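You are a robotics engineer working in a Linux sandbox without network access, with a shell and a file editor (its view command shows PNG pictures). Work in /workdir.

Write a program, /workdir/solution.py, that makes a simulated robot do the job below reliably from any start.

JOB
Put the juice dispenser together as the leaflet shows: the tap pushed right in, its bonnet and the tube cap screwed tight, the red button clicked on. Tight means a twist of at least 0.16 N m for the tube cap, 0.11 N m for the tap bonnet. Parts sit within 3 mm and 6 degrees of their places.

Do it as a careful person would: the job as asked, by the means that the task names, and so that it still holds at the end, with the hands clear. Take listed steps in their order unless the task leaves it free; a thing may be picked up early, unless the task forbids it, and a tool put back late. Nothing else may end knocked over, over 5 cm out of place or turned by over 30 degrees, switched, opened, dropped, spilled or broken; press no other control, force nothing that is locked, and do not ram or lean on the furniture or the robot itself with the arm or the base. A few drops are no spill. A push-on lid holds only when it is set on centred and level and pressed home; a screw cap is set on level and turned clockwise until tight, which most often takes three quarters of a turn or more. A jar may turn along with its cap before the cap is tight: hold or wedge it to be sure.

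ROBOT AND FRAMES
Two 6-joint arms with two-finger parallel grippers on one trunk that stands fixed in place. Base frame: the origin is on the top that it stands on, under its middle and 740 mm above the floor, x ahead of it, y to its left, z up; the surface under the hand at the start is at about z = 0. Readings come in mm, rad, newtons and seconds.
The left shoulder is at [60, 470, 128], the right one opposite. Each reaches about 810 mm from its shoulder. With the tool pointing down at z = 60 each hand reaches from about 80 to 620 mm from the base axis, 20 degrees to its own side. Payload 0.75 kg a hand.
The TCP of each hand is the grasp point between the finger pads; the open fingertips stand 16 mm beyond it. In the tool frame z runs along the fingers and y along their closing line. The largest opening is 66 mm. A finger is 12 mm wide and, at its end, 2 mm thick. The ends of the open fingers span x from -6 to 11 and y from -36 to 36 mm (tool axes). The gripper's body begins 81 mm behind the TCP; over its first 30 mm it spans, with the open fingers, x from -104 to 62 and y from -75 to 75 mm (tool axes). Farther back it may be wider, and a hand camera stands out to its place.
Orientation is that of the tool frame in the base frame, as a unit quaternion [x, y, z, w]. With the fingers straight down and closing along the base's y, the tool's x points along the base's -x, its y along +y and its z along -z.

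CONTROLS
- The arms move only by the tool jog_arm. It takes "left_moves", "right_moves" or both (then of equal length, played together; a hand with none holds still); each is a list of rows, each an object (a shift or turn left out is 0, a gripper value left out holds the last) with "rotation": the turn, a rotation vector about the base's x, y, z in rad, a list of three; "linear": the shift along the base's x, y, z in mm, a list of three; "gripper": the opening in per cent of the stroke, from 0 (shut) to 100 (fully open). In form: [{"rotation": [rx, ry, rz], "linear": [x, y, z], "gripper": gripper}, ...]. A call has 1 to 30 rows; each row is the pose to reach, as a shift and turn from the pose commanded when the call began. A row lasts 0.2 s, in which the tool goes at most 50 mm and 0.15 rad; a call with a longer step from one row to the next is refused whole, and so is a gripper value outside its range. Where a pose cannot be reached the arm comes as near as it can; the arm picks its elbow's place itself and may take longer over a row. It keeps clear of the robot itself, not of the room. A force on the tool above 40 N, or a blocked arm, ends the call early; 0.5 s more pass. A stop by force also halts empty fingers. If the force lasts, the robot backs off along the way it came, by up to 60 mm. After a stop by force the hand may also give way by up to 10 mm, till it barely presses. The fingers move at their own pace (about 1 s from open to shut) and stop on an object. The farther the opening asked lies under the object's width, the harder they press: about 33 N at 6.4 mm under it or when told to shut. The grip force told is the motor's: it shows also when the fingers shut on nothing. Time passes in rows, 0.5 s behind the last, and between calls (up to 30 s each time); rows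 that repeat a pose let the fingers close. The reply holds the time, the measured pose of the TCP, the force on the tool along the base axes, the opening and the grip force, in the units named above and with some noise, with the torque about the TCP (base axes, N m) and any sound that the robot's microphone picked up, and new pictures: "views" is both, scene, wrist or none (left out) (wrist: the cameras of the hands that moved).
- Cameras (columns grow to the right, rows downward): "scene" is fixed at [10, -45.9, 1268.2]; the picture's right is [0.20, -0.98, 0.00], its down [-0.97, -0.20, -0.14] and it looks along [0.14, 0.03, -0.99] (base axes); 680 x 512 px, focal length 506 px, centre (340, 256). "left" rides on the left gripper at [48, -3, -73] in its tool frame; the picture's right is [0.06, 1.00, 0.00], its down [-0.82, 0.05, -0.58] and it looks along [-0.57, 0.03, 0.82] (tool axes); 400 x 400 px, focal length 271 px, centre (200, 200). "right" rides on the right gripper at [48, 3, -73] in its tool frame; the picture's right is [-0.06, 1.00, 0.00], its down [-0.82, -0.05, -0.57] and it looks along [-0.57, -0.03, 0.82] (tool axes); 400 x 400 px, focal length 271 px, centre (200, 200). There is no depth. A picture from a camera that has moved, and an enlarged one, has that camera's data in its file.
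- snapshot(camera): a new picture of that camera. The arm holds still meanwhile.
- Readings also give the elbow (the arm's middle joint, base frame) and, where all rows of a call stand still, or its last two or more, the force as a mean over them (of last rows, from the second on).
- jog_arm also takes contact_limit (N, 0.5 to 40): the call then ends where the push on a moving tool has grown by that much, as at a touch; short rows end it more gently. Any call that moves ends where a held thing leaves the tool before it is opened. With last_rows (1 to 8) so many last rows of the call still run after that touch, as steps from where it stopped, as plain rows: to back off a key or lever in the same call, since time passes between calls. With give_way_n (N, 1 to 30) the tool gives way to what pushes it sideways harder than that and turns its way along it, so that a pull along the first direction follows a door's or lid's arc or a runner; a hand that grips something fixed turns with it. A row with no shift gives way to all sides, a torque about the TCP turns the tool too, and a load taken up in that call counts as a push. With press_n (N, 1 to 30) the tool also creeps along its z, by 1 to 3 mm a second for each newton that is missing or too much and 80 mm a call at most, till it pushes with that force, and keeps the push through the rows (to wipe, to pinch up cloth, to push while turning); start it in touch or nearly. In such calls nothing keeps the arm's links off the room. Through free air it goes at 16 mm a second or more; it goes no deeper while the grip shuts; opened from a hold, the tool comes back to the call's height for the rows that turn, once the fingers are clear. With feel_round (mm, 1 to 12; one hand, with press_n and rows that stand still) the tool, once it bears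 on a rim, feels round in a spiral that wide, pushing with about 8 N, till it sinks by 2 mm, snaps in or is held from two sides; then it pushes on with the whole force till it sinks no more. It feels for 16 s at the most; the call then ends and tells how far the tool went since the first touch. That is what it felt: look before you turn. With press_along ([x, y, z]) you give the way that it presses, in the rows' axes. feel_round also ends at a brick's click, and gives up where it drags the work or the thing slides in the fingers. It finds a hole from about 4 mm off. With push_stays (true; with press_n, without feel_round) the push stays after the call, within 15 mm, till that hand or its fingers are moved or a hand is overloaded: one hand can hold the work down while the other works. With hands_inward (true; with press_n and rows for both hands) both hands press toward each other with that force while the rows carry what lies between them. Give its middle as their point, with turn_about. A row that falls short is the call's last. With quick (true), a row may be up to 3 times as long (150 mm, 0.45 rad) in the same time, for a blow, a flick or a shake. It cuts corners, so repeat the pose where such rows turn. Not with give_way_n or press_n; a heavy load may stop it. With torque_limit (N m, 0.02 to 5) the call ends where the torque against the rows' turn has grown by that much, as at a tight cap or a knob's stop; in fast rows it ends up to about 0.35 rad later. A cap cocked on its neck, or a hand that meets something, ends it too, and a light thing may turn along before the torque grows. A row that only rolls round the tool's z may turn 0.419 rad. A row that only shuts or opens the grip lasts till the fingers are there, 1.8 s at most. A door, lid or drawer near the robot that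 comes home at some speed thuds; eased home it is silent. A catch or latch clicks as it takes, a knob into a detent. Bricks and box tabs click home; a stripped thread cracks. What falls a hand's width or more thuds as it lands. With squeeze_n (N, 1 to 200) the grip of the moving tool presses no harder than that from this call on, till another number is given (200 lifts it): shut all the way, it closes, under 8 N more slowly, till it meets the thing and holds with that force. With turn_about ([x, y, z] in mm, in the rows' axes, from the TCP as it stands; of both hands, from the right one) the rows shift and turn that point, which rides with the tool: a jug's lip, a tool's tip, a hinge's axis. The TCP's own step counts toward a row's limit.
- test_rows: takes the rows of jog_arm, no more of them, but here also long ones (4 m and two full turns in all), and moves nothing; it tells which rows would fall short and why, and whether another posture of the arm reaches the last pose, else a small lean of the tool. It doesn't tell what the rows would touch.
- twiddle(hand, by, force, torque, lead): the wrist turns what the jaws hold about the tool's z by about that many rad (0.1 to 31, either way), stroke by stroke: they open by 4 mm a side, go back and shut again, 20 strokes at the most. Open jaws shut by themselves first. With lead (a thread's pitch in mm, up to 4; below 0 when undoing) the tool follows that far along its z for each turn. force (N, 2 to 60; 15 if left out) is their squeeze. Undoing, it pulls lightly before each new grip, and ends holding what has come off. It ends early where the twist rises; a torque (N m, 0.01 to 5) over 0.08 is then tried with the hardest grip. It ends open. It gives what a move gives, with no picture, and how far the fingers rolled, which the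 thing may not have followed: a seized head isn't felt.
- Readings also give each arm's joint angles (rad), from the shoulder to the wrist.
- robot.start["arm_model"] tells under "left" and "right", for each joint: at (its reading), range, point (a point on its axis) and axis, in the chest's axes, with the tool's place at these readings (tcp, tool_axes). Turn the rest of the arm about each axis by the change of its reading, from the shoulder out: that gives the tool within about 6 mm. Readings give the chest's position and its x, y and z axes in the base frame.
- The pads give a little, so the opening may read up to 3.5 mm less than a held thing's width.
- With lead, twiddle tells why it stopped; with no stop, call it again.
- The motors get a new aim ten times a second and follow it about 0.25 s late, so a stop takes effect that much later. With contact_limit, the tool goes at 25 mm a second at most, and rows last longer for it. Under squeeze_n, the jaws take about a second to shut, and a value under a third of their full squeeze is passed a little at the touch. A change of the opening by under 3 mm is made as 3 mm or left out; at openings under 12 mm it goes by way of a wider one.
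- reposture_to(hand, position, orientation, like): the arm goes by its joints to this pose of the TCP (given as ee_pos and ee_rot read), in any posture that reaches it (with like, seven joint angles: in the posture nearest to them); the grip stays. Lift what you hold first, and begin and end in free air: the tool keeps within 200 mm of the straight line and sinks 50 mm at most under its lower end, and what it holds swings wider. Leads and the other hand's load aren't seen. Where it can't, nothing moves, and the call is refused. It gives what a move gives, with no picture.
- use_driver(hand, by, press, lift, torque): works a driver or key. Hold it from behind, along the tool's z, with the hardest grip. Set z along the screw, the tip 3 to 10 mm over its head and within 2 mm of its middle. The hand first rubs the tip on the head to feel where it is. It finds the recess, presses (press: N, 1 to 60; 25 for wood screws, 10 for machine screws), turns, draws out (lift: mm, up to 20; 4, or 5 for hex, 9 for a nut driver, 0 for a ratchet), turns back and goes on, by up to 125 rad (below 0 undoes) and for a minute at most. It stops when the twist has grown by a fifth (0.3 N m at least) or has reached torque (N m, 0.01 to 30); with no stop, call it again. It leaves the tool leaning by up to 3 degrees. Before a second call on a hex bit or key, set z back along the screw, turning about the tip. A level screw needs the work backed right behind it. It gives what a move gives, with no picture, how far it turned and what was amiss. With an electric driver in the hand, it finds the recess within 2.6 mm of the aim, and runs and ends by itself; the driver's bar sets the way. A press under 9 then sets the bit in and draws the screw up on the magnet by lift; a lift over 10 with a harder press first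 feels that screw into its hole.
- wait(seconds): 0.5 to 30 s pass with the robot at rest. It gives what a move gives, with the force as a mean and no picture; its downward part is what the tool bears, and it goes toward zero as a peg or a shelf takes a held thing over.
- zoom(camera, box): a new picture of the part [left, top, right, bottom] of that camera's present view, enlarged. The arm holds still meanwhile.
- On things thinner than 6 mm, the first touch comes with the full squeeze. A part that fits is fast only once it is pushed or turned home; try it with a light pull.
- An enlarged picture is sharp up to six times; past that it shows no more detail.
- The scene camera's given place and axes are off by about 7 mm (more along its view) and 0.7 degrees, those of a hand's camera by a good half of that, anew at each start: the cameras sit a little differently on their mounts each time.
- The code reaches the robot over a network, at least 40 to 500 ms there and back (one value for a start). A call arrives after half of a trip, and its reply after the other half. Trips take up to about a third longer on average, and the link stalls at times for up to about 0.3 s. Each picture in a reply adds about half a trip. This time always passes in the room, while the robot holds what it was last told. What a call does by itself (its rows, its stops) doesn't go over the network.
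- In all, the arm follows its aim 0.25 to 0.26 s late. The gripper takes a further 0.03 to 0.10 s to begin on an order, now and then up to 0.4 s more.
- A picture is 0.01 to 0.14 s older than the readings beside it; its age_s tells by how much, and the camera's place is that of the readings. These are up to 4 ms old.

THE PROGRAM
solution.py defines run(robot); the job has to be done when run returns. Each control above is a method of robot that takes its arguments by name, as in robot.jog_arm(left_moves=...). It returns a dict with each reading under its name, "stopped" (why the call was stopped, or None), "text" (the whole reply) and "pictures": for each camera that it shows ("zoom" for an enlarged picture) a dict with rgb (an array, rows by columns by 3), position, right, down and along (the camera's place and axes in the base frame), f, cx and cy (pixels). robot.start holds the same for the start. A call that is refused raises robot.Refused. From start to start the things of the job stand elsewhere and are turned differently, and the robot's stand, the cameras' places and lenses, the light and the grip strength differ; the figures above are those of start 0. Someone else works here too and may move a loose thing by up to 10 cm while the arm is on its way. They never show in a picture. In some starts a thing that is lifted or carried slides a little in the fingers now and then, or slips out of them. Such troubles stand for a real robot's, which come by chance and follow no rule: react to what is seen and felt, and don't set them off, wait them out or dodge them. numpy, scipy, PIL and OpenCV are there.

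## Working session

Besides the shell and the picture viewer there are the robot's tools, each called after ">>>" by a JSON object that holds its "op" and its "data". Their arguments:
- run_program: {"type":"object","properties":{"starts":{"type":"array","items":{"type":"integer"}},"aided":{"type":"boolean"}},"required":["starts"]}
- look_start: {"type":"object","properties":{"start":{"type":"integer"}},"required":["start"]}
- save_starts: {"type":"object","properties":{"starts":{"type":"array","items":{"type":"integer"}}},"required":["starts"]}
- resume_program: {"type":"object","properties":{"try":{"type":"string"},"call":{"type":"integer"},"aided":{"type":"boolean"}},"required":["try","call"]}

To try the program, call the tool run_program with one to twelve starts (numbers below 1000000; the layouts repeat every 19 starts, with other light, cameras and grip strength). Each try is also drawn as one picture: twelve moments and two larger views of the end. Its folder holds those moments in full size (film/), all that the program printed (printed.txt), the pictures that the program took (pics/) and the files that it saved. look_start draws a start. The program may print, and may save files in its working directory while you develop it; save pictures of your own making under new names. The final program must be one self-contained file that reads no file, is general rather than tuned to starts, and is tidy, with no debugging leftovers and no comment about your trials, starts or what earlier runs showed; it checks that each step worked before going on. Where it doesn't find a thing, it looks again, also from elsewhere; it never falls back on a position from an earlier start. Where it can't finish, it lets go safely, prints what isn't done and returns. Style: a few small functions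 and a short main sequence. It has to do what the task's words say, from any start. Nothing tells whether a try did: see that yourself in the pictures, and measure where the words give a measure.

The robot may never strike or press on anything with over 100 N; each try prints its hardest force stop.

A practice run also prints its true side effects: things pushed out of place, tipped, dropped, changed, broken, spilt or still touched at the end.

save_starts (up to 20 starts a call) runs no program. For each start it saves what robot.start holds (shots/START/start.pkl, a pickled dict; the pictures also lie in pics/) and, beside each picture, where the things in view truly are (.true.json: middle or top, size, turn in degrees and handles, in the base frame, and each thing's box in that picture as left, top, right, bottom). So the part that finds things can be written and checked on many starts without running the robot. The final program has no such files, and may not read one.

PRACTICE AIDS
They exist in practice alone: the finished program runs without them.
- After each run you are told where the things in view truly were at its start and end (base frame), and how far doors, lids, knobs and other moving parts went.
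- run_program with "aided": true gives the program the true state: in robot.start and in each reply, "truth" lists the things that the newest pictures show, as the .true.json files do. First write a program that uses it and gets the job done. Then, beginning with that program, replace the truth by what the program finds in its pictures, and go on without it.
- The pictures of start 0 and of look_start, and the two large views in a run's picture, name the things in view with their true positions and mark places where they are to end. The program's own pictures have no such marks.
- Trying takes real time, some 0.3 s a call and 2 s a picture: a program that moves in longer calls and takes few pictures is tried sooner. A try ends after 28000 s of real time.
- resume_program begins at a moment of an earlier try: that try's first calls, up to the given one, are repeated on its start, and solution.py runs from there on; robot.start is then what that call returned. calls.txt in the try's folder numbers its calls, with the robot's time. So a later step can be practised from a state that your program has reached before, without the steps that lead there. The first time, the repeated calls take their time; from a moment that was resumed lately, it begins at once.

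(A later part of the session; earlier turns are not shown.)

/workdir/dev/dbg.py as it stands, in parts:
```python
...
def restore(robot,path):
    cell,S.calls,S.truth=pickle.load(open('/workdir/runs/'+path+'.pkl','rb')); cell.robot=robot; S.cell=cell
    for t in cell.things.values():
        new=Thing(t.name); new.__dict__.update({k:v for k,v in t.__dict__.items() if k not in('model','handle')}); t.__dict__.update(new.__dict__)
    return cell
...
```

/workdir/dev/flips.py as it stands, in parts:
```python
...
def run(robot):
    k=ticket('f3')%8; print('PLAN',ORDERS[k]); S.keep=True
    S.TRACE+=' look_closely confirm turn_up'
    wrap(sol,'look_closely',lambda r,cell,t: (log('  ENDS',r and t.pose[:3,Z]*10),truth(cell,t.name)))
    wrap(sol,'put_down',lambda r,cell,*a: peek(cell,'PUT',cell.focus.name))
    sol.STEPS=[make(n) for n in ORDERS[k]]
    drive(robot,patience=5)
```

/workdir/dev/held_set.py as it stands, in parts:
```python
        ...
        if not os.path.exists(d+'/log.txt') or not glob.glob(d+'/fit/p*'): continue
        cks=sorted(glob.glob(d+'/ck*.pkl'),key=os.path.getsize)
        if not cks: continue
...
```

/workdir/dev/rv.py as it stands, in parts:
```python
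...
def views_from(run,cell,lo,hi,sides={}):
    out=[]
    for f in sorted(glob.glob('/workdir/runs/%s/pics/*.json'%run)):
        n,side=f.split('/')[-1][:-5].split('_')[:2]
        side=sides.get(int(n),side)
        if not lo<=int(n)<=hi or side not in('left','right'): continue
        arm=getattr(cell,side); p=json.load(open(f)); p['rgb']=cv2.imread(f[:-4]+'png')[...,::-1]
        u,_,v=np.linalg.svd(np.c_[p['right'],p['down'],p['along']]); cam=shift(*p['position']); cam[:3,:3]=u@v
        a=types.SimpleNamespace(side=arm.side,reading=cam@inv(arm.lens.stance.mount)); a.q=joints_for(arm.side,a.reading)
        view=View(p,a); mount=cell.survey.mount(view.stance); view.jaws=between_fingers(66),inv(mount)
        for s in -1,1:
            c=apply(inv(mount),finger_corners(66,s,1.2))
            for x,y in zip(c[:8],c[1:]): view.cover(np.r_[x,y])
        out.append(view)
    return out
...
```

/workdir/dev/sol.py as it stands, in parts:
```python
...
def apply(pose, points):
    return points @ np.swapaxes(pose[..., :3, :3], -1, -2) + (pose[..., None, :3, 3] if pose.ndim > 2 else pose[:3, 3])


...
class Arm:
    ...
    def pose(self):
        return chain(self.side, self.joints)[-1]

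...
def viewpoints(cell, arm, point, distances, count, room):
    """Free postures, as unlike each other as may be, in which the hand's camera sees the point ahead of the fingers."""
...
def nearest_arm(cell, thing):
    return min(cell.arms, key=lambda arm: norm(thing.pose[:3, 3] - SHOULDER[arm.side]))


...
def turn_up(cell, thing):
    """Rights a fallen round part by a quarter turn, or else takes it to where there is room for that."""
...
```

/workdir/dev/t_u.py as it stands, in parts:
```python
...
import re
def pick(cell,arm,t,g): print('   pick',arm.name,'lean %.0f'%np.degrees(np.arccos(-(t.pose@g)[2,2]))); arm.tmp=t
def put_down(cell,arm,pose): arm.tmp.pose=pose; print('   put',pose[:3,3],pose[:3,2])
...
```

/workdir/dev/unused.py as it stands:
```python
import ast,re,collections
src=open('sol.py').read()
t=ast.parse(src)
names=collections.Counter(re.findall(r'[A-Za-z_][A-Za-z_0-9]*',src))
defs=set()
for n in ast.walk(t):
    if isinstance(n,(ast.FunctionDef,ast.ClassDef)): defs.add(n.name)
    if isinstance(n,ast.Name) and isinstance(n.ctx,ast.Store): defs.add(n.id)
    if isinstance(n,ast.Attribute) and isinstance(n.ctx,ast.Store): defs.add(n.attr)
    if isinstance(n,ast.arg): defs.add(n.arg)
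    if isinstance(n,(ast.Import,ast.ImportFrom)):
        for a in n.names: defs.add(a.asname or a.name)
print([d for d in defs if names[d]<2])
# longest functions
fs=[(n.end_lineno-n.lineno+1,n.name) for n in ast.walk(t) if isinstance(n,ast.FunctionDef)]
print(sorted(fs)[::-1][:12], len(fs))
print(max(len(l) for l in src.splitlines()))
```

```bash
cd /workdir/dev; export PYTHONPATH=/workdir/dev:$PYTHONPATH; ls ../runs/109_start325/*.pkl ../runs/109_start329/*.pkl ../runs/109_start330/*.pkl; cat > t_v.py <<'EOF'
from rv import *
import glob
def pick(cell,arm,t,g): print('   pick',arm.name,'lean %.0f'%np.degrees(np.arccos(-(t.pose@g)[2,2]))); arm.tmp=t
def put_down(cell,arm,pose): arm.tmp.pose=pose; print('   put',pose[:3,3],pose[:3,2])
sol.pick,sol.put_down=pick,put_down
for run in '109_start325','109_start329','109_start330':
  for f in sorted(glob.glob('/workdir/runs/'+run+'/ck*.pkl')):
    cell=restore(None,f[14:-4]); t=cell.things['tube']; print(f,t.pose[:3,3],t.pose[:3,2])
    if t.pose[2,2]<.5:
        pts=apply(t.pose,SURFACE['tube']); aim=np.r_[pts.mean(0)[:2],pts[:,2].max()+1]
        print('  views',len(viewpoints(cell,nearest_arm(cell,t),aim,(190,250),3,25)))
    for k in range(4):
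        if t.pose[2,2]<.5:
            t0=time.time()
            try: turn_up(cell,t)
            except Trouble as e: print(e); break
            print(time.time()-t0)
  print('upside down'); cell=restore(None,run+'/ck0'); t=cell.things['tube']; t.pose=t.pose@FLIPS['tube']
  for k in range(4):
        if t.pose[2,2]<.5:
            t0=time.time()
            try: turn_up(cell,t)
            except Trouble as e: print(e); break
            print(time.time()-t0)
EOF
timeout 550 python3 t_v.py
```

```text
../runs/109_start325/ck0.pkl
../runs/109_start325/ck1.pkl
../runs/109_start325/ck2.pkl
../runs/109_start329/ck0.pkl
../runs/109_start329/ck1.pkl
../runs/109_start329/ck2.pkl
../runs/109_start330/ck0.pkl
../runs/109_start330/ck1.pkl
../runs/109_start330/ck2.pkl
/workdir/runs/109_start325/ck0.pkl [ 472.  -139.8   -0.2] [ 0. -0.  1.]
/workdir/runs/109_start325/ck1.pkl [ 470.6 -140.5    0. ] [0. 0. 1.]
/workdir/runs/109_start325/ck2.pkl [ 317.8 -157.    19.2] [-0.3  0.9  0. ]
  views 3
   pick right lean 6
   put [ 350.4 -120.9   20. ] [-0.2 -1.   0. ]
43.59977889060974
   pick right lean 50
   put [ 340. -180.    0.] [0. 0. 1.]
20.900139808654785
upside down
   pick right lean 45
   put [189.6 100.9  20. ] [0.2 1.  0. ]
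31.634124755859375
   pick left lean 51
   put [ 80. 160.   0.] [0. 0. 1.]
20.781245708465576
/workdir/runs/109_start329/ck0.pkl [ 436.3 -165.3   -0. ] [ 0. -0.  1.]
/workdir/runs/109_start329/ck1.pkl [ 435.9 -164.3    0. ] [0. 0. 1.]
/workdir/runs/109_start329/ck2.pkl [ 119.3 -298.6    0. ] [-0.  0.  1.]
upside down
   pick right lean 35
   put [  20.9 -149.6   20. ] [ 1.  -0.2  0. ]
29.45171332359314
   pick right lean 50
   put [  80. -160.    0.] [0. 0. 1.]
19.80963969230652
/workdir/runs/109_start330/ck0.pkl [485.3 -37.1   0.1] [0. 0. 1.]
/workdir/runs/109_start330/ck1.pkl [481.5   1.9   0.2] [-0. -0.  1.]
/workdir/runs/109_start330/ck2.pkl [481.6   0.9   0. ] [0. 0. 1.]
upside down
   pick right lean 35
   put [  40.9 -249.6   20. ] [ 1.  -0.2  0. ]
28.19119119644165
   pick right lean 35
   put [ 100. -260.    0.] [0. 0. 1.]
33.094969034194946
```

```bash
cd /workdir/dev; sed -i "s/^ORDERS=.*/ORDERS=[['tube']]*3+[['bonnet']]+[['tube']]*3+[['cap']]/; s/ticket('f3')/ticket('f4')/" flips.py; cp flips.py ../solution.py; python3 unused.py
```

```text
[]
[(32, 'route'), (30, 'drag'), (27, '__init__'), (25, 'push_home'), (23, 'look_around'), (21, 'viewpoints'), (21, 'solve'), (21, 'search'), (21, 'find'), (21, 'clearance'), (20, 'enter'), (19, 'sight_held')] 205
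140
```

>>> {"op": "run_program", "data": {"starts": [324,325,326,327,328,329,330,331], "aided": true}}

```text
start 324: the program ran to its end; ended at 530 s after 194 calls; force stops 0; side effects: none; picture: runs/110_start324/film.png
truly, at the start (base frame, mm): dispenser stand middle [365.0, -35.0, 74.0], turned -77.0 degrees; drip pan middle [178.0, -92.0, 8.0], turned -72.0 degrees; drip grid middle [167.0, 119.0, 11.0], turned 57.0 degrees; cooling block middle [127.0, 285.0, 11.0], turned 170.0 degrees; juice tank middle [380.0, 291.0, 60.0], turned 95.0 degrees; tap body middle [178.0, -371.0, 12.0], turned 89.0 degrees; valve plunger middle [249.0, -340.0, 35.0], turned -90.0 degrees; ice tube middle [410.0, -194.0, 60.0], turned -65.0 degrees; tank lid middle [418.0, -360.0, 24.0], turned 101.0 degrees; tap bonnet middle [278.0, -176.0, 8.0], turned -70.0 degrees; tap button middle [98.0, -336.0, 8.0], turned -157.0 degrees; tube cap middle [340.0, -190.0, 8.0], turned -90.0 degrees; tap holder middle [270.0, -305.0, 14.0], turned -90.0 degrees; leaflet middle [624.0, -321.0, 133.0], turned -90.0 degrees
truly, at the end (base frame, mm): dispenser stand middle [365.0, -35.0, 74.0], turned -77.0 degrees; drip pan middle [178.0, -92.0, 8.0], turned -72.0 degrees; drip grid middle [167.0, 119.0, 11.0], turned 57.0 degrees; cooling block middle [127.0, 285.0, 11.0], turned 170.0 degrees; juice tank middle [380.0, 291.0, 60.0], turned 95.0 degrees; tap body middle [178.0, -371.0, 12.0], turned 89.0 degrees; valve plunger middle [249.0, -340.0, 35.0], turned -90.0 degrees; ice tube middle [410.0, -194.0, 60.0], turned -65.0 degrees; tank lid middle [418.0, -360.0, 24.0], turned 101.0 degrees; tap bonnet middle [143.0, -262.0, 8.0], turned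 -153.0 degrees; tap button middle [98.0, -336.0, 8.0], turned -157.0 degrees; tube cap middle [340.0, -190.0, 8.0], turned -90.0 degrees
PLAN ['bonnet']
bonnet: induced drop
FETCHED bonnet 0

start 325: the program ran to its end; ended at 511 s after 188 calls; force stops 0; side effects: none; picture: runs/110_start325/film.png
truly, at the start (base frame, mm): dispenser stand middle [373.0, 45.0, 74.0], turned 95.0 degrees; drip pan middle [213.0, 259.0, 8.0], turned -30.0 degrees; drip grid middle [426.0, 453.0, 11.0], turned 128.0 degrees; cooling block middle [275.0, 420.0, 11.0], turned 26.0 degrees; juice tank middle [425.0, 252.0, 60.0], turned 43.0 degrees; tap body middle [75.0, -295.0, 12.0], turned -84.0 degrees; valve plunger middle [179.0, -186.0, 35.0], turned -94.0 degrees; ice tube middle [469.0, -140.0, 60.0], turned 11.0 degrees; tank lid middle [392.0, -323.0, 24.0], turned -11.0 degrees; tap bonnet middle [309.0, -100.0, 8.0], turned 16.0 degrees; tap button middle [250.0, -328.0, 8.0], turned -68.0 degrees; tube cap middle [397.0, -89.0, 8.0], turned 92.0 degrees; tap holder middle [202.0, -152.0, 14.0], turned -94.0 degrees; leaflet middle [619.0, -216.0, 133.0], turned -88.0 degrees
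truly, at the end (base frame, mm): dispenser stand middle [373.0, 45.0, 74.0], turned 95.0 degrees; drip pan middle [213.0, 259.0, 8.0], turned -30.0 degrees; drip grid middle [426.0, 453.0, 11.0], turned 128.0 degrees; cooling block middle [275.0, 420.0, 11.0], turned 26.0 degrees; juice tank middle [425.0, 252.0, 60.0], turned 43.0 degrees; tap body middle [75.0, -295.0, 12.0], turned -84.0 degrees; valve plunger middle [178.0, -186.0, 35.0], turned -88.0 degrees; ice tube middle [199.0, -281.0, 60.0], turned 126.0 degrees; tank lid middle [392.0, -323.0, 24.0], turned -11.0 degrees; tap bonnet middle [327.0, -91.0, 8.0], turned 2.0 degrees; tap button middle [250.0, -328.0, 8.0], turned -68.0 degrees; tube cap middle [397.0, -89.0, 8.0], turned 92.0 degrees
PLAN ['tube']
tube: induced drop
FETCHED tube 1

start 326: the program ran to its end; ended at 483 s after 173 calls; force stops 0; side effects: none; picture: runs/110_start326/film.png
truly, at the start (base frame, mm): dispenser stand middle [339.0, 7.0, 74.0], turned 96.0 degrees; drip pan middle [345.0, 457.0, 8.0], turned 34.0 degrees; drip grid middle [269.0, 258.0, 11.0], turned 147.0 degrees; cooling block middle [218.0, 457.0, 11.0], turned 135.0 degrees; juice tank middle [517.0, 222.0, 60.0], turned 47.0 degrees; tap body middle [86.0, -99.0, 12.0], turned -109.0 degrees; valve plunger middle [247.0, -249.0, 35.0], turned -85.0 degrees; ice tube middle [440.0, -158.0, 60.0], turned -175.0 degrees; tank lid middle [396.0, -374.0, 24.0], turned -4.0 degrees; tap bonnet middle [170.0, -171.0, 8.0], turned -52.0 degrees; tube cap middle [387.0, -258.0, 8.0], turned -176.0 degrees; tap holder middle [265.0, -213.0, 14.0], turned -85.0 degrees; leaflet middle [629.0, -250.0, 133.0], turned -90.0 degrees
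truly, at the end (base frame, mm): dispenser stand middle [339.0, 7.0, 74.0], turned 96.0 degrees; drip pan middle [345.0, 457.0, 8.0], turned 34.0 degrees; drip grid middle [269.0, 258.0, 11.0], turned 147.0 degrees; cooling block middle [218.0, 457.0, 11.0], turned 135.0 degrees; juice tank middle [517.0, 222.0, 60.0], turned 47.0 degrees; tap body middle [86.0, -99.0, 12.0], turned -109.0 degrees; valve plunger middle [247.0, -249.0, 35.0], turned -85.0 degrees; ice tube middle [244.0, -365.0, 60.0], turned 72.0 degrees; tank lid middle [396.0, -374.0, 24.0], turned -4.0 degrees; tap bonnet middle [170.0, -171.0, 8.0], turned -52.0 degrees; tap button middle [153.0, -333.0, 8.0], turned 81.0 degrees; tube cap middle [387.0, -258.0, 8.0], turned -176.0 degrees
PLAN ['tube']
tube: induced drop
FETCHED tube 180

start 327: the program ran to its end; ended at 672 s after 248 calls; force stops 0; side effects: none; picture: runs/110_start327/film.png
truly, at the start (base frame, mm): dispenser stand middle [368.0, -1.0, 74.0], turned -88.0 degrees; drip pan middle [385.0, 202.0, 8.0], turned 166.0 degrees; drip grid middle [227.0, 157.0, 11.0], turned 66.0 degrees; cooling block middle [277.0, 345.0, 11.0], turned -179.0 degrees; juice tank middle [602.0, 241.0, 60.0], turned 60.0 degrees; tap body middle [175.0, -41.0, 12.0], turned -152.0 degrees; valve plunger middle [221.0, -271.0, 35.0], turned -77.0 degrees; ice tube middle [456.0, -172.0, 60.0], turned -8.0 degrees; tank lid middle [398.0, -418.0, 24.0], turned 69.0 degrees; tap bonnet middle [331.0, -133.0, 8.0], turned 47.0 degrees; tap button middle [165.0, -341.0, 8.0], turned 96.0 degrees; tube cap middle [338.0, -248.0, 8.0], turned 111.0 degrees; tap holder middle [234.0, -232.0, 14.0], turned -77.0 degrees
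truly, at the end (base frame, mm): dispenser stand middle [368.0, -1.0, 74.0], turned -88.0 degrees; drip pan middle [385.0, 202.0, 8.0], turned 166.0 degrees; drip grid middle [227.0, 157.0, 11.0], turned 66.0 degrees; cooling block middle [277.0, 345.0, 11.0], turned -179.0 degrees; juice tank middle [602.0, 241.0, 60.0], turned 60.0 degrees; tap body middle [175.0, -41.0, 12.0], turned -152.0 degrees; valve plunger middle [221.0, -271.0, 35.0], turned -77.0 degrees; ice tube middle [240.0, -378.0, 60.0], turned -170.0 degrees; tank lid middle [398.0, -418.0, 24.0], turned 69.0 degrees; tap bonnet middle [331.0, -133.0, 8.0], turned 47.0 degrees; tap button middle [165.0, -341.0, 8.0], turned 96.0 degrees; tube cap middle [338.0, -248.0, 8.0], turned 111.0 degrees
PLAN ['tube']
tube: induced drop
tube: stopped in row 5 (right hand): the held thing left the tool; the commanded pose is now the measured one
FETCHED tube 0

start 328: the program ran to its end; ended at 855 s after 308 calls; force stops 0; side effects: none; picture: runs/110_start328/film.png
truly, at the start (base frame, mm): dispenser stand middle [384.0, 0.0, 74.0], turned -87.0 degrees; drip pan middle [146.0, 101.0, 8.0], turned 57.0 degrees; drip grid middle [179.0, 314.0, 11.0], turned 144.0 degrees; cooling block middle [450.0, 429.0, 11.0], turned 3.0 degrees; juice tank middle [413.0, 243.0, 60.0], turned 47.0 degrees; tap body middle [277.0, -440.0, 12.0], turned -134.0 degrees; valve plunger middle [270.0, -291.0, 35.0], turned -79.0 degrees; ice tube middle [423.0, -146.0, 60.0], turned -16.0 degrees; tank lid middle [433.0, -276.0, 24.0], turned -87.0 degrees; tap bonnet middle [211.0, -121.0, 8.0], turned -15.0 degrees; tap button middle [86.0, -204.0, 8.0], turned 114.0 degrees; tube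 cap middle [327.0, -131.0, 8.0], turned -19.0 degrees; tap holder middle [284.0, -252.0, 14.0], turned -79.0 degrees; leaflet middle [619.0, -336.0, 133.0], turned -89.0 degrees
truly, at the end (base frame, mm): dispenser stand middle [384.0, 0.0, 74.0], turned -87.0 degrees; drip pan middle [146.0, 104.0, 8.0], turned 57.0 degrees; drip grid middle [179.0, 314.0, 11.0], turned 144.0 degrees; cooling block middle [450.0, 429.0, 11.0], turned 3.0 degrees; juice tank middle [413.0, 243.0, 60.0], turned 47.0 degrees; tap body middle [277.0, -440.0, 12.0], turned -134.0 degrees; valve plunger middle [270.0, -291.0, 35.0], turned -79.0 degrees; ice tube middle [123.0, -138.0, 60.0], turned 114.0 degrees; tank lid middle [433.0, -276.0, 24.0], turned -87.0 degrees; tap bonnet middle [216.0, -121.0, 8.0], turned -16.0 degrees; tap button middle [86.0, -204.0, 8.0], turned 114.0 degrees; tube cap middle [327.0, -131.0, 8.0], turned -19.0 degrees
PLAN ['tube']
tube: induced drop
tube: the tube is not where it was
tube: the tube is not where it was
FETCHED tube 0

start 329: the program ran to its end; ended at 2017 s after 613 calls; force stops 0; side effects: none; picture: runs/110_start329/film.png
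truly, at the start (base frame, mm): dispenser stand middle [375.0, -3.0, 74.0], turned -79.0 degrees; drip pan middle [200.0, 200.0, 8.0], turned -69.0 degrees; drip grid middle [447.0, 391.0, 11.0], turned 180.0 degrees; cooling block middle [233.0, 351.0, 11.0], turned -156.0 degrees; juice tank middle [532.0, 216.0, 60.0], turned 139.0 degrees; tap body middle [282.0, -165.0, 12.0], turned -162.0 degrees; valve plunger middle [192.0, -297.0, 35.0], turned -91.0 degrees; ice tube middle [429.0, -166.0, 60.0], turned -76.0 degrees; tank lid middle [370.0, -319.0, 24.0], turned 90.0 degrees; tap bonnet middle [198.0, -127.0, 8.0], turned 69.0 degrees; tap button middle [173.0, -385.0, 8.0], turned 147.0 degrees; tube cap middle [354.0, -155.0, 8.0], turned -79.0 degrees; tap holder middle [213.0, -262.0, 14.0], turned -91.0 degrees; leaflet middle [627.0, -265.0, 133.0], turned -91.0 degrees
truly, at the end (base frame, mm): dispenser stand middle [375.0, -3.0, 74.0], turned -79.0 degrees; drip pan middle [200.0, 200.0, 8.0], turned -69.0 degrees; drip grid middle [447.0, 391.0, 11.0], turned 180.0 degrees; cooling block middle [233.0, 351.0, 11.0], turned -156.0 degrees; juice tank middle [532.0, 216.0, 60.0], turned 139.0 degrees; tap body middle [282.0, -165.0, 12.0], turned -162.0 degrees; valve plunger middle [192.0, -297.0, 35.0], turned -91.0 degrees; ice tube middle [156.0, -143.0, 30.0], turned -17.0 degrees; tank lid middle [370.0, -319.0, 24.0], turned 90.0 degrees; tap button middle [173.0, -385.0, 8.0], turned 147.0 degrees; tube cap middle [354.0, -155.0, 8.0], turned -79.0 degrees
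PLAN ['tube']
tube: induced drop
tube: the tube is not where it was
tube: the tube is nowhere to be seen
tube: the tube is not where it was
tube: the tube is nowhere to be seen
tube: the tube is not where it was
tube: x
tube: x
Stopped: too much goes wrong with the tube. Not done: flip tube

start 330: the program ran to its end; ended at 2178 s after 639 calls; force stops 0; side effects: none; picture: runs/110_start330/film.png
truly, at the start (base frame, mm): dispenser stand middle [285.0, -23.0, 74.0], turned 87.0 degrees; drip pan middle [302.0, 156.0, 8.0], turned -53.0 degrees; drip grid middle [153.0, 356.0, 11.0], turned -97.0 degrees; cooling block middle [79.0, 166.0, 11.0], turned -172.0 degrees; juice tank middle [363.0, 329.0, 60.0], turned -54.0 degrees; tap body middle [44.0, -154.0, 12.0], turned 56.0 degrees; valve plunger middle [205.0, -348.0, 35.0], turned -93.0 degrees; ice tube middle [483.0, -41.0, 60.0], turned 28.0 degrees; tank lid middle [367.0, -323.0, 24.0], turned 78.0 degrees; tap bonnet middle [167.0, -177.0, 8.0], turned -76.0 degrees; tap button middle [244.0, -478.0, 8.0], turned 111.0 degrees; tube cap middle [359.0, -176.0, 8.0], turned -59.0 degrees; leaflet middle [575.0, -320.0, 133.0], turned -92.0 degrees; tap holder middle [227.0, -314.0, 14.0], turned -93.0 degrees
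truly, at the end (base frame, mm): dispenser stand middle [285.0, -23.0, 74.0], turned 87.0 degrees; drip pan middle [302.0, 156.0, 8.0], turned -53.0 degrees; drip grid middle [153.0, 356.0, 11.0], turned -97.0 degrees; cooling block middle [79.0, 166.0, 11.0], turned -172.0 degrees; juice tank middle [363.0, 329.0, 60.0], turned -54.0 degrees; tap body middle [44.0, -154.0, 12.0], turned 56.0 degrees; valve plunger middle [205.0, -348.0, 35.0], turned -93.0 degrees; ice tube middle [426.0, -168.0, 30.0], turned 93.0 degrees; tank lid middle [367.0, -323.0, 24.0], turned 78.0 degrees; tap bonnet middle [167.0, -177.0, 8.0], turned -76.0 degrees; tap button middle [244.0, -478.0, 8.0], turned 111.0 degrees; tube cap middle [368.0, -175.0, 8.0], turned -68.0 degrees
PLAN ['tube']
tube: induced drop
tube: the tube is nowhere to be seen
tube: the tube is nowhere to be seen
tube: the tube is nowhere to be seen
tube: no arm can move the tube as needed
tube: no arm can move the tube as needed
tube: x
tube: x
Stopped: too much goes wrong with the tube. Not done: flip tube

start 331: the program ran to its end; ended at 615 s after 221 calls; force stops 0; side effects: none; picture: runs/110_start331/film.png
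truly, at the start (base frame, mm): dispenser stand middle [387.0, -1.0, 74.0], turned -92.0 degrees; drip pan middle [230.0, 147.0, 8.0], turned -90.0 degrees; drip grid middle [375.0, 187.0, 11.0], turned 0.0 degrees; cooling block middle [255.0, 479.0, 11.0], turned 39.0 degrees; juice tank middle [524.0, 222.0, 60.0], turned 177.0 degrees; tap body middle [57.0, -245.0, 12.0], turned -13.0 degrees; valve plunger middle [254.0, -345.0, 35.0], turned -86.0 degrees; ice tube middle [440.0, -129.0, 60.0], turned -34.0 degrees; tank lid middle [420.0, -281.0, 24.0], turned -79.0 degrees; tap bonnet middle [81.0, -106.0, 8.0], turned 111.0 degrees; tap button middle [184.0, -347.0, 8.0], turned -151.0 degrees; tube cap middle [260.0, -176.0, 8.0], turned 144.0 degrees; tap holder middle [272.0, -309.0, 14.0], turned -86.0 degrees; leaflet middle [627.0, -260.0, 133.0], turned -90.0 degrees
truly, at the end (base frame, mm): dispenser stand middle [387.0, 52.0, 74.0], turned -86.0 degrees; drip pan middle [230.0, 147.0, 8.0], turned -90.0 degrees; drip grid middle [375.0, 187.0, 11.0], turned 0.0 degrees; cooling block middle [255.0, 479.0, 11.0], turned 39.0 degrees; juice tank middle [524.0, 222.0, 60.0], turned 177.0 degrees; tap body middle [57.0, -245.0, 12.0], turned -13.0 degrees; valve plunger middle [254.0, -345.0, 35.0], turned -86.0 degrees; ice tube middle [440.0, -129.0, 60.0], turned -34.0 degrees; tank lid middle [420.0, -281.0, 24.0], turned -79.0 degrees; tap bonnet middle [81.0, -106.0, 8.0], turned 111.0 degrees; tap button middle [184.0, -347.0, 8.0], turned -151.0 degrees; tube cap middle [198.0, -200.0, 8.0], turned -147.0 degrees
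PLAN ['cap']
cap: induced drop
FETCHED cap 0
```

```bash
cd /workdir/dev; cat lg; ls ../runs/110_start326; grep -n "DROPP\|ENDS\|look_closely\|turn_up\|PUT\|FETCHED" ../runs/110_start326/log.txt | head -30
```

```text
#!/bin/bash
# lg RUN from to [all]
f=$(ls -d /workdir/runs/*$1* | tail -1)/log.txt
awk -v a="$2" -v b="$3" '$0~a{p=1} p&&$0~b&&n>0{exit} p{n++;print}' $f | { if [ -n "$4" ]; then cat; else grep -v "^   \. " | grep -v "withdraw"; fi; } | sed 's/  */ /g; s/\[ /[/g; s/ real [0-9]*//' | cut -c1-200
calls.txt
ck0.pkl
ck1.pkl
film
film.png
fit
log.txt
pics
printed.txt
solution.py
151:DROPPING tube
155:  PEEK DROPPED
224:--> look_closely tube #112 t323 real 425
245:  ENDS [-8.4  5.4  0. ]
247:--< look_closely True
252:-> turn_up tube #123 t367 real 470
297:  PEEK PUT
321:  PEEK FETCHED
346:  PEEK PUT
```

```bash
cd /workdir/dev; sed -n 205,255p ../runs/110_start326/log.txt | grep -v "^   \. " | cut -c1-200; grep -n "snapshot\|zoom" ../runs/110_start326/calls.txt | cut -c1-80 | awk '{print NR, $0}' | sed -n 30,60p; cat pp.py; ls ../runs/110_start326/pics | tail -40 | grep png
```

```text
-> find tube #101 t288 real 393
--> search #112 t323 real 413
  search tube [ 401.9 -157.8   19.9] yaw -31 err [-54.1  35.2  59.9]
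--> look_closely tube #112 t323 real 425
---> search #123 t367 real 458
  search tube [ 503.7 -222.6   19.9] yaw -31 err [ 47.7 -29.6  59.9]
  fit 20 rest ok r tube score 0.85 n 86 sur 0.6 moved [ 0.3  0.1 -0.4 -0.   0.1  0. ] vs truth [ 47.9 -29.8  59.6 -48.2  31.   90. ]
  fit 21 rest ok r tube score 0.76 n 119 sur 0.6 moved [ 0.1  0.1  0.5 -0.  -0.   0. ] vs truth [ 47.3 -29.4  59.7 -48.2  30.9  90. ]
  fit 22 rest ok r tube score 0.67 n 131 sur 0.5 moved [-0.1  0.  -0.1  0.1 -0.1 -0. ] vs truth [ 47.7 -29.6  59.9 -48.2  31.   90. ]
  ENDS [-8.4  5.4  0. ]
  TRUTH tube [456.0, -193.0, 20.0] yaw -123.0 tilt 90 [-8.0, 48.0] in seat [-345.1 -249.7  -44.    -0.    -0.  -170. ]
--< look_closely True
-> withdraw left #123 t367 real 470
-> withdraw right #123 t367 real 470
=== STEP 0 flip tube #123 t367 real 470
> fetch tube #123 t367 real 470
-> turn_up tube #123 t367 real 470
--> move tube #123 t367 real 534
---> pick right tube #123 t367 real 581
30 86:86 238.5 s snapshot
31 91:91 254.8 s snapshot
32 94:94 263.0 s snapshot
33 98:98 278.0 s snapshot
34 103:103 291.4 s snapshot
35 105:105 297.4 s snapshot
36 108:108 309.8 s snapshot
37 110:110 312.5 s snapshot
38 114:114 330.4 s snapshot
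39 117:117 338.2 s snapshot
40 121:121 354.3 s snapshot
41 125:125 401.8 s snapshot
42 127:127 403.8 s snapshot
43 133:133 411.0 s snapshot
44 135:135 419.5 s snapshot
45 144:144 430.8 s snapshot
46 147:147 438.8 s snapshot
47 150:150 447.1 s snapshot
48 152:152 449.2 s snapshot
49 158:158 455.6 s snapshot
50 159:159 456.7 s snapshot
51 162:162 466.1 s snapshot
52 171:171 477.0 s snapshot
53 173:173 482.9 s snapshot
# pp.py RUN "[call numbers]" cols size : montage of the program's own pictures
import sys,glob,cv2,numpy as np
run=sys.argv[1]; fs=sorted(glob.glob('/workdir/runs/*%s*/pics/*.png'%run))
calls=[l.split() for l in open(glob.glob('/workdir/runs/*%s*/calls.txt'%run)[0])]
nums=[int(c[0]) for c in calls if c[3] in('snapshot','zoom')]
fs=[f for f in fs if not f.split('/')[-1].startswith('000')]
fs.sort(key=lambda f:int(f.split('/')[-1].split('_')[0]))
cols,size=int(sys.argv[3]),int(sys.argv[4]); ims=[]
for n in eval(sys.argv[2]):
    if n in nums:
        im=cv2.resize(((cv2.imread(fs[nums.index(n)])/255.)**.7*255).astype(np.uint8),(size,size),interpolation=cv2.INTER_AREA); cv2.putText(im,str(n),(3,16),0,.55,(255,0,255),1,cv2.LINE_AA); ims.append(im)
while len(ims)%cols: ims.append(ims[0]*0)
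cv2.imwrite('/workdir/pics/a.png',np.vstack([np.hstack(ims[i:i+cols]) for i in range(0,len(ims),cols)]))
129_right.png
131_right.png
135_right.png
137_right.png
142_right.png
145_right.png
150_right.png
156_right.png
158_right.png
164_right.png
166_right.png
176_right.png
179_scene.png
182_right.png
184_right.png
190_right.png
191_scene.png
194_right.png
203_right.png
206_scene.png
```

```bash
cd /workdir/dev; cat rv.py; ls ../runs/110_start326/fit | head -40 | tr '\n' ' '; cat ../src/c_vision.py
```

```text
import json,glob,types
from dbg import *
def views_from(run,cell,lo,hi,sides={}):
    out=[]
    for f in sorted(glob.glob('/workdir/runs/%s/pics/*.json'%run)):
        n,side=f.split('/')[-1][:-5].split('_')[:2]
        side=sides.get(int(n),side)
        if not lo<=int(n)<=hi or side not in('left','right'): continue
        arm=getattr(cell,side); p=json.load(open(f)); p['rgb']=cv2.imread(f[:-4]+'png')[...,::-1]
        u,_,v=np.linalg.svd(np.c_[p['right'],p['down'],p['along']]); cam=shift(*p['position']); cam[:3,:3]=u@v
        a=types.SimpleNamespace(side=arm.side,reading=cam@inv(arm.lens.stance.mount)); a.q=joints_for(arm.side,a.reading)
        view=View(p,a); mount=cell.survey.mount(view.stance); view.jaws=between_fingers(66),inv(mount)
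        for s in -1,1:
            c=apply(inv(mount),finger_corners(66,s,1.2))
            for x,y in zip(c[:8],c[1:]): view.cover(np.r_[x,y])
        out.append(view)
    return out
if __name__=='__main__':
    for d in sorted(glob.glob('/workdir/runs/%s*/ck0.pkl'%sys.argv[1])):
        run=d.split('/')[-2]; cell=restore(None,run+'/ck0'); views=views_from(run,cell,1,200)[:12]; t=cell.things[sys.argv[2]]; old=t.pose; t0=time.time()
        res=[]; sp=sol.support
        def sup(c,v,th,pose):
            r=sp(c,v,th,pose); res.append('%.2f%s'%(r[0],'U' if pose[2,2]>.5 else 'D' if pose[2,2]<-.5 else 'L')); return r
        sol.support=sup; search(cell,views,[t]); sol.support=sp
        print(run,t.pose is not None and (t.pose-old)[:3,3],*res,'%.0fs'%(time.time()-t0),flush=True)
def call_views(run,cell,lo,hi):
    fs=sorted((int(f.split('/')[-1].split('_')[0]) for f in glob.glob('/workdir/runs/%s/pics/*.json'%run)));fs=[f for f in fs if f]
    nums=[int(c[0]) for c in map(str.split,open('/workdir/runs/%s/calls.txt'%run)) if c[3] in('snapshot','zoom')]
    sel=[f for f,n in zip(fs,nums) if lo<=n<=hi]; import re; z={int(a):b for a,b in re.findall(r'#(\d+) zoom (\w+)',open('/workdir/runs/%s/log.txt'%run).read())}
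    return views_from(run,cell,sel[0],sel[-1],{f:z[n] for f,n in zip(fs,nums) if n in z})
000_stand.jpg 001_stand.jpg 002_stand.jpg 003_stand.jpg 004_stand.jpg 005_stand.jpg 006_stand.jpg 007_stand.jpg 008_stand.jpg 009_stand.jpg 010_stand.jpg 011_stand.jpg 012_tube.jpg 013_tube.jpg 014_tube.jpg 015_stand.jpg 016_stand.jpg 017_tank.jpg 018_tank.jpg 019_tank.jpg 020_tube.jpg 021_tube.jpg 022_tube.jpg 023_tube.jpg 024_tube.jpg 025_tube.jpg 026_tube.jpg 027_tube.jpg 028_tube.jpg 029_tube.jpg 030_tube.jpg 031_tube.jpg 032_tube.jpg p000_stand.pkl p001_stand.pkl p002_stand.pkl p003_stand.pkl p004_stand.pkl p005_stand.pkl p006_stand.pkl 

# ---------------------------------------------------------------- pictures

# Where a picture was taken from: the arm's side, its joints, and the camera's pose in the tool frame.
Stance = namedtuple('Stance', 'side q mount')


class View:
    """A picture from a hand's camera."""

    def __init__(self, picture, arm):
        self.rgb, self.f = picture['rgb'], picture['f']
        self.centre = np.array([picture['cx'], picture['cy']]) - 0.5
        self.size = np.array(self.rgb.shape[1::-1])
        self.image = cv2.GaussianBlur(16 * np.sqrt(self.rgb.astype(np.float32) + 8), (0, 0), 0.7)
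        u, _, v = np.linalg.svd(np.c_[picture['right'], picture['down'], picture['along']])
        camera = shift(*picture['position'])
        camera[:3, :3] = u @ v
        self.stance = Stance(arm.side, arm.q, inv(arm.reading) @ camera)
        self.mask = np.zeros(self.rgb.shape[:2], np.uint8)
        self.blockers, self.jaws, self.maps, self.table = [], None, None, None

    def pixels(self, points):
        return self.centre + self.f * points[..., :2] / np.maximum(points[..., 2:], 1)

    def rays(self, pixels):
        return np.concatenate([(pixels - self.centre) / self.f, np.ones_like(pixels[..., :1])], -1)

    def cover(self, points):
        """Masks the convex body with these corners, given in the camera's frame."""
        corners = np.clip(self.pixels(points), -1e4, 1e4).astype(np.int32)
        cv2.fillConvexPoly(self.mask, cv2.convexHull(corners), 1)

    def shows(self, points):
        """Which points, in the camera's frame, are in the picture and behind nothing known."""
        uv = self.pixels(points)
        ok = (points[:, Z] > 10) & (uv > 2).all(1) & (uv < self.size - 3).all(1)
        ok[ok] = (self.mask[uv[ok, 1].astype(int), uv[ok, 0].astype(int)] == 0) | (distance(*self.jaws, points[ok]) < 0)
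        for model, pose in self.blockers:
            into = inv(pose)
            ok[ok] = ~hidden(model, into[:3, 3], apply(into, points[ok]), 0.3)
        return ok

    def project(self, model, pose, spacing=4):
        """A model's edge points that show: in its own frame, in the camera's and in the picture, with their normals."""
        own, ways, dark = outline(model, inv(pose)[:3, 3], spacing * max(norm(pose[:3, 3]), 60) / self.f)
        points = apply(pose, own)
        uv, ok = self.pixels(points), self.shows(points)
        along = self.pixels(points + 0.1 * ways @ pose[:3, :3].T) - uv
        lengths = norm(along, axis=1) + 1e-12
        normals = along[:, ::-1] * (-1, 1) / lengths[:, None]
        # An edge that runs away from the camera keeps only as many points as it has room for.
        ok &= np.diff(np.floor(np.cumsum(np.minimum(15 * lengths * np.abs(points[:, Z]) / self.f, 1))), prepend=0) > 0
        return own[ok], points[ok], uv[ok], normals[ok], dark[ok]

    def sample(self, uv):
        uv = uv.astype(np.float32)
        return cv2.remap(self.image, uv[..., 0], uv[..., 1], cv2.INTER_LINEAR, borderMode=cv2.BORDER_REPLICATE)

    def nearest_edges(self, uv, normals, dark, reach):
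        """For each point the offset to the likeliest edge along its normal, and a weight."""
        steps = np.arange(-reach - 1, reach + 1.01, 0.5)
        across = uv[:, None] + steps[:, None] * normals[:, None]
        along = normals[:, None, ::-1] * (1, -1)
        profile = np.mean([self.sample(across + k * along) for k in (-1.5, 0, 1.5)], axis=0)
        rise = profile[:, 2:] - profile[:, :-2]
        slope = norm(rise, axis=2) * ~(dark[:, None] & (rise.sum(2) < 0))
        before, here, after = slope[:, :-2], slope[:, 1:-1], slope[:, 2:]
        merit = ((here >= before) & (here > after)) * here / (here + 12) * np.exp(-1.4 * (steps[2:-2] / reach) ** 2)
        best = np.arange(len(uv)), merit.argmax(1)
        a, b, c = before[best], here[best], after[best]
        offset = steps[2:-2][best[1]] + 0.5 * np.clip(0.5 * (a - c) / np.minimum(a - 2 * b + c, -1e-6), -0.5, 0.5)
        return offset, (merit[best] > 0) * b * b / (b * b + 36)


def edge_maps(image, blur):
    """How clearly each pixel lies on an edge whose normal has one of eight directions."""
    gx, gy = cv2.Sobel(image, cv2.CV_32F, 1, 0) / 8, cv2.Sobel(image, cv2.CV_32F, 0, 1) / 8
    xx, xy, yy = (gx * gx).sum(2), (gx * gy).sum(2), (gy * gy).sum(2)
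    maps = []
    for a in circle(16)[:8]:
        energy = np.float32(np.cos(a) ** 2 * xx + np.sin(2 * a) * xy + np.sin(a) ** 2 * yy)
        clear = (energy / (xx + yy + 1e-3)) ** 4 * energy / (energy + 50)
        maps.append(cv2.GaussianBlur(cv2.dilate(clear, np.ones((3, 3))), (0, 0), blur))
    return maps


def direction_bins(normals):
    return np.round(np.arctan2(normals[:, 1], normals[:, 0]) * 8 / PI).astype(int) % 8


def peaks(scores, count, spacing):
    scores = scores.copy()
    for _ in range(count):
        v, u = np.unravel_index(scores.argmax(), scores.shape)
        yield u, v, scores[v, u]
        scores[max(0, v - spacing):v + spacing + 1, max(0, u - spacing):u + spacing + 1] = -np.inf


def likely_shifts(view, model, pose, radius):
    """The picture shifts within the radius at which the model's outline matches best."""
    _, _, uv, normals, _ = view.project(model, pose, 6)
    if view.maps is None:
        view.maps = np.where(view.mask, 0.15, edge_maps(view.image, 1.5)).astype(np.float16)
    maps = [np.pad(m, radius, constant_values=0.15) for m in view.maps]
    scores = np.zeros((2 * radius + 1, 2 * radius + 1))
    for (u, v), k in zip(np.round(uv).astype(int), direction_bins(normals)):
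        scores += maps[k][v:v + 2 * radius + 1, u:u + 2 * radius + 1]
    return [np.array([u, v]) - radius for u, v, _ in peaks(scores, 3, 4)]


SIZE_ERROR = 0.2


class Fit:
    """A model's pose in the camera's frame, refined on the picture's edges from an uncertain guess."""

    def __init__(self, view, model, guess, covariance, start, reach, jump=None):
        self.pose, self.score, self.count, self.surprise, self.settled = start, 0.0, 0, 0.0, False
        prior = inv(covariance)
        for radius in [r for r in (12, 9, 7, 5, 4, 3) if r <= reach] + [2.5, 2, 1.5]:
            own, points, uv, normals, dark = view.project(model, self.pose)
            if len(uv) < 10:
                return
            slope = np.c_[normals, -(normals * points[:, :2]).sum(1) / points[:, Z]] * view.f / points[:, Z:]
            slope = slope @ self.pose[:3, :3]
            jacobian = np.c_[slope, np.cross(own, slope)]
            if jump is None:
                offset, weight = view.nearest_edges(uv, normals, dark, radius)
            else:
                offset, weight, jump = normals @ jump, np.full(len(uv), 0.03), None
            misfit = offset * (weight[0] != 0.03)
            depth = np.r_[own.mean(0) - inv(self.pose)[:3, 3], 0, 0, 0] * SIZE_ERROR * view.f / norm(uv.std(0)) / points[:, Z].mean()
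            for _ in range(4):
                weighted = jacobian.T * (weight / (1 + (misfit / (0.4 * radius)) ** 2) ** 2)
                damped = np.linalg.solve(np.eye(6) + weighted @ jacobian @ np.outer(depth, depth), weighted)
                information, pull = damped @ jacobian, damped @ offset
                step = np.linalg.solve(information + prior, pull - prior @ to_vector(inv(guess) @ self.pose))
                misfit = offset - jacobian @ step
            self.pose = self.pose @ to_pose(step)
        self.information, self.pull = information, pull - information @ step
        self.count, self.score = len(uv), float(np.mean(weight * np.exp(-misfit ** 2)))
        error = to_vector(inv(guess) @ self.pose)
        self.surprise = float(np.sqrt(error @ prior @ error))

    def merit(self):
        return self.score * np.exp(-0.008 * self.surprise ** 2)


def best_fit(view, model, guess, covariance, lever, lookalikes):
    """Fits the model, searching as widely as the covariance of the guess calls for; its turn shows at the lever's end."""
    scatter, scale = guess[:3, :3] @ covariance[:3, :3] @ guess[:3, :3].T, view.f / max(guess[Z, 3], 50)
    radius = int(3 * np.sqrt(scatter[X, X] + scatter[Y, Y]) * scale)
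    fits = [Fit(view, model, guess, covariance, guess, radius)]
    if radius > 5:
        fits += [Fit(view, model, guess, covariance, guess, radius / 3 + 3, jump)
                 for jump in likely_shifts(view, model, guess, min(radius, 90))]
    start, sweep = max(fits, key=Fit.merit).pose, 3 * np.sqrt(covariance[5, 5])
    for yaw in np.linspace(0, sweep, min(int(sweep * lever * scale / 12), 8) + 1)[1:]:
        fits += [Fit(view, model, guess, covariance, start @ turn(Z, sign * yaw), 7) for sign in (-1, 1)]
    start = max(fits, key=Fit.merit).pose
    fits += [Fit(view, model, guess, covariance, start @ move, 5) for move in lookalikes
             if (to_vector(move) ** 2 < 100 * np.diag(covariance)).all()]
    return max(fits, key=Fit.merit)


# ---------------------------------------------------------------- searching a picture

TABLE = np.array([(-60, -600), (700, 600)])


def table_grid(corners, step):
    """Points of the table top between two corners, in rows of rising y."""
    x, y = np.meshgrid(*(np.arange(low, high, step) for low, high in np.transpose(corners)))
    return np.stack([x, y, 0 * x], -1)


def table_in(view, camera):
    """The points of the table top that the view shows from steeply enough."""
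    view.blockers, spots = [], table_grid(TABLE, 20).reshape(-1, 3)
    return spots[view.shows(apply(inv(camera), spots)) & (norm(spots - camera[:3, 3], axis=1) < 1.8 * camera[Z, 3])]


def colour_maps(image, table):
    """How clearly each pixel has each colour, judged against the colour of the table."""
    r, g, b = np.moveaxis(2 * np.log(image / table), -1, 0)
    grey = np.minimum(2 * (b - r) - 0.14, 0.7 - (b - r))
    cues = {'blue': b - r - 0.6, 'red': r - g - 0.35, 'dark': np.minimum(-g - 0.45, 0.6 - np.abs(b - r)),
            'grey': np.minimum(grey, g + 0.55), 'pale': np.minimum(grey, g + 0.2), 'wood': np.minimum(2 * (r - b) - 0.18, g + 0.4)}
    return {name: np.clip(0.5 + 4 * cue, 0, 1) for name, cue in cues.items()}


def table_colour(view, camera):
    return np.median(view.sample(view.pixels(apply(inv(camera), table_in(view, camera)))[None])[0], axis=0)


def tint(view, thing, pose):
    """How well the colours fit a thing at this pose in the camera's frame."""
    shares = {colour: colour_maps(view.sample(view.pixels(apply(pose, at))[None]), view.table)[colour].mean()
              for colour, at in thing.colours.items()}
    if thing.name == 'tube' and inv(pose)[Z, 3] < 0:
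        # From beyond its closed end the mouth cannot show.
        shares['dark'] = 0.5
    return np.mean(list(shares.values()))


class Overhead:
    """A view redrawn from straight above, in layers for the heights at which a thing's edges lie."""
    CELL, STOREY, BORDER = 2.0, 8.0, 130

    def __init__(self, view, camera):
        self.view, self.camera, self.layers = view, camera, {}
        spots = table_in(view, camera)
        view.table = table_colour(view, camera)
        self.middle = spots.mean(0)
        self.ground = table_grid([spots.min(0)[:2] - 20, spots.max(0)[:2] + 20], self.CELL)

    def layer(self, storey):
        if storey not in self.layers:
            uv = self.view.pixels(apply(inv(self.camera), self.ground + (0, 0, storey * self.STOREY))).astype(np.float32)
            image, seen = self.view.sample(uv), cv2.remap(1 - self.view.mask, uv, None, cv2.INTER_NEAREST)
            maps = {**dict(enumerate(edge_maps(image, 1.0))), **colour_maps(image, self.view.table)}
            self.layers[storey] = {key: np.pad(np.uint8(255 * plane * seen), self.BORDER) for key, plane in maps.items()}
        return self.layers[storey]

    def gather(self, keys, points):
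        """For each spot of the table the mean of the named maps at these offsets from it."""
        rows, columns = self.ground.shape[:2]
        storeys = np.round(points[:, Z] / self.STOREY).astype(int)
        slant = (self.camera[:2, 3] - self.middle[:2]) / self.camera[Z, 3]
        cells = np.round((points[:, :2] + np.outer(storeys * self.STOREY - points[:, Z], slant)) / self.CELL).astype(int)
        total = np.zeros((rows, columns), np.uint16)
        for key, storey, (u, v) in zip(keys, storeys, cells + self.BORDER):
            total += self.layer(storey)[key][v:v + rows, u:u + columns]
        return total / np.float32(255 * len(points))

    def candidates(self, thing, poses):
        """The likeliest places of a thing that rests in one of these ways, each after its score."""
        best, which = np.zeros(self.ground.shape[:2], np.float32), np.zeros(self.ground.shape[:2], int)
        for k, pose in enumerate(poses):
            eye = apply(inv(shift(*self.middle) @ pose), self.camera[:3, 3])
            points, ways, _ = outline(thing.model, eye, 3 + EXTENT[thing.name] / 12)
            points, ways = apply(pose, points), ways @ pose[:3, :3].T
            level = np.abs(ways[:, Z]) < 0.9
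            scores = self.gather(direction_bins(ways[level, 1::-1] * (1, -1)), points[level])
            scores *= 0.3 + np.mean([self.gather([colour] * len(at), apply(pose, at)) for colour, at in thing.colours.items()], 0)
            which[scores > best], best = k, np.maximum(best, scores)
        return [(score, shift(*self.ground[v, u]) @ poses[which[v, u]]) for u, v, score in peaks(best, 4, 8)]


# ---------------------------------------------------------------- calibration

def spread(sideways, up, tilt, yaw):
    """Covariance of a pose in its own frame."""
    return np.diag(np.square([sideways, sideways, up, tilt, tilt, yaw]))


def on_table(pose, sideways, yaw):
    """Covariance of the pose of a thing that rests on the table, whichever side is up."""
    carry = adjoint(inv(pose) @ shift(*pose[:3, 3]))
    return carry @ spread(sideways, 0.4, 0.004, yaw) @ carry.T


class Survey:
    """Least squares over all sightings for joint offsets, camera mounts and resting things.

    The unknowns are six joint offsets and six mount errors for each arm,
    and six more for each place at which a thing has rested.
    """
    SIGMA = np.array(2 * ([0.02, 0.02, 0.02, 0.06, 0.05, 0.01] + [4] * 3 + [0.007] * 3))
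    CAMERA_NOISE, MODEL_NOISE = spread(0.5, 0.5, 0.002, 0.002), spread(0.2, 0.5, 0.004, 0.003)

    def __init__(self):
        self.errors, self.covariance = np.zeros(24), np.diag(self.SIGMA ** 2)
        self.places, self.priors, self.sightings = [], [], []

    def offsets(self, side):
        return self.errors[6 - 6 * side:][:6]

    def mount(self, stance):
        return stance.mount @ to_pose(self.errors[12 - 6 * stance.side:][:6])

    def camera(self, stance):
        """The camera's pose, and how it moves with the calibration errors."""
        side, first, jacobian = stance.side, 6 - 6 * stance.side, np.zeros((6, 24))
        frames = chain(side, stance.q + self.offsets(side))
        pose = frames[-1] @ self.mount(stance)
        for j, axis in enumerate(AXES):
            jacobian[:, first + j] = adjoint(inv(pose) @ frames[j])[:, 3 + axis] * (-side if axis == Z else 1)
        jacobian[:, first + 6:first + 12] = np.eye(6)
        return pose, jacobian

    def add_place(self, pose, covariance):
        self.places.append(pose)
        self.priors.append((pose, inv(covariance)))
        self.covariance = np.pad(self.covariance, (0, 6))
        self.covariance[-6:, -6:] = covariance
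        return len(self.places) - 1

    def linearise(self, stance, pose):
        """A pose as the camera should see it, how that moves with the errors and the pose, and the noise left over."""
        camera, jacobian = self.camera(stance)
        pose = inv(camera) @ pose
        carry = adjoint(inv(pose))
        return pose, np.c_[-carry @ jacobian, np.eye(6)], carry @ self.CAMERA_NOISE @ carry.T + self.MODEL_NOISE

    def predict(self, stance, place):
        """A place as the camera should see it, with its covariance."""
        pose, jacobian, noise = self.linearise(stance, self.places[place])
        unknowns = np.r_[0:24, 24 + 6 * place:30 + 6 * place]
        return pose, jacobian @ self.covariance[np.ix_(unknowns, unknowns)] @ jacobian.T + noise

    def preview(self, stance, pose):
        """The same for a pose that is taken to be exact."""
        pose, jacobian, noise = self.linearise(stance, pose)
        return pose, jacobian[:, :24] @ self.covariance[:24, :24] @ jacobian[:, :24].T + noise

    def solve(self):
        for _ in range(2):
            size = len(self.covariance)
            normal, pull = np.zeros((size, size)), np.zeros(size)
            normal[:24, :24], pull[:24] = np.diag(self.SIGMA ** -2), -self.errors / self.SIGMA ** 2
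            for k, (pose, weight) in enumerate(self.priors):
                own = slice(24 + 6 * k, 30 + 6 * k)
                normal[own, own], pull[own] = weight, -weight @ to_vector(inv(pose) @ self.places[k])
            for stance, place, fit in self.sightings:
                pose, jacobian, noise = self.linearise(stance, self.places[place])
                unknowns = np.r_[0:24, 24 + 6 * place:30 + 6 * place]
                damp = inv(np.eye(6) + fit.information @ noise)
                weight, error = damp @ fit.information, to_vector(inv(pose) @ fit.pose)
                trust = 1 / (1 + error @ weight @ error / 15) if fit.settled else 1
                normal[np.ix_(unknowns, unknowns)] += trust * jacobian.T @ weight @ jacobian
                pull[unknowns] += trust * jacobian.T @ (weight @ error + damp @ fit.pull)
                fit.settled = True
            self.covariance = inv(normal)
            step = self.covariance @ pull
            self.errors += step[:24]
            self.places = [pose @ to_pose(d) for pose, d in zip(self.places, step[24:].reshape(-1, 6))]
```

```bash
cd /workdir; python3 dev/pp.py 110_start326 "[103,105,108,114,117,121]" 3 400
```

```text
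(no output)
```

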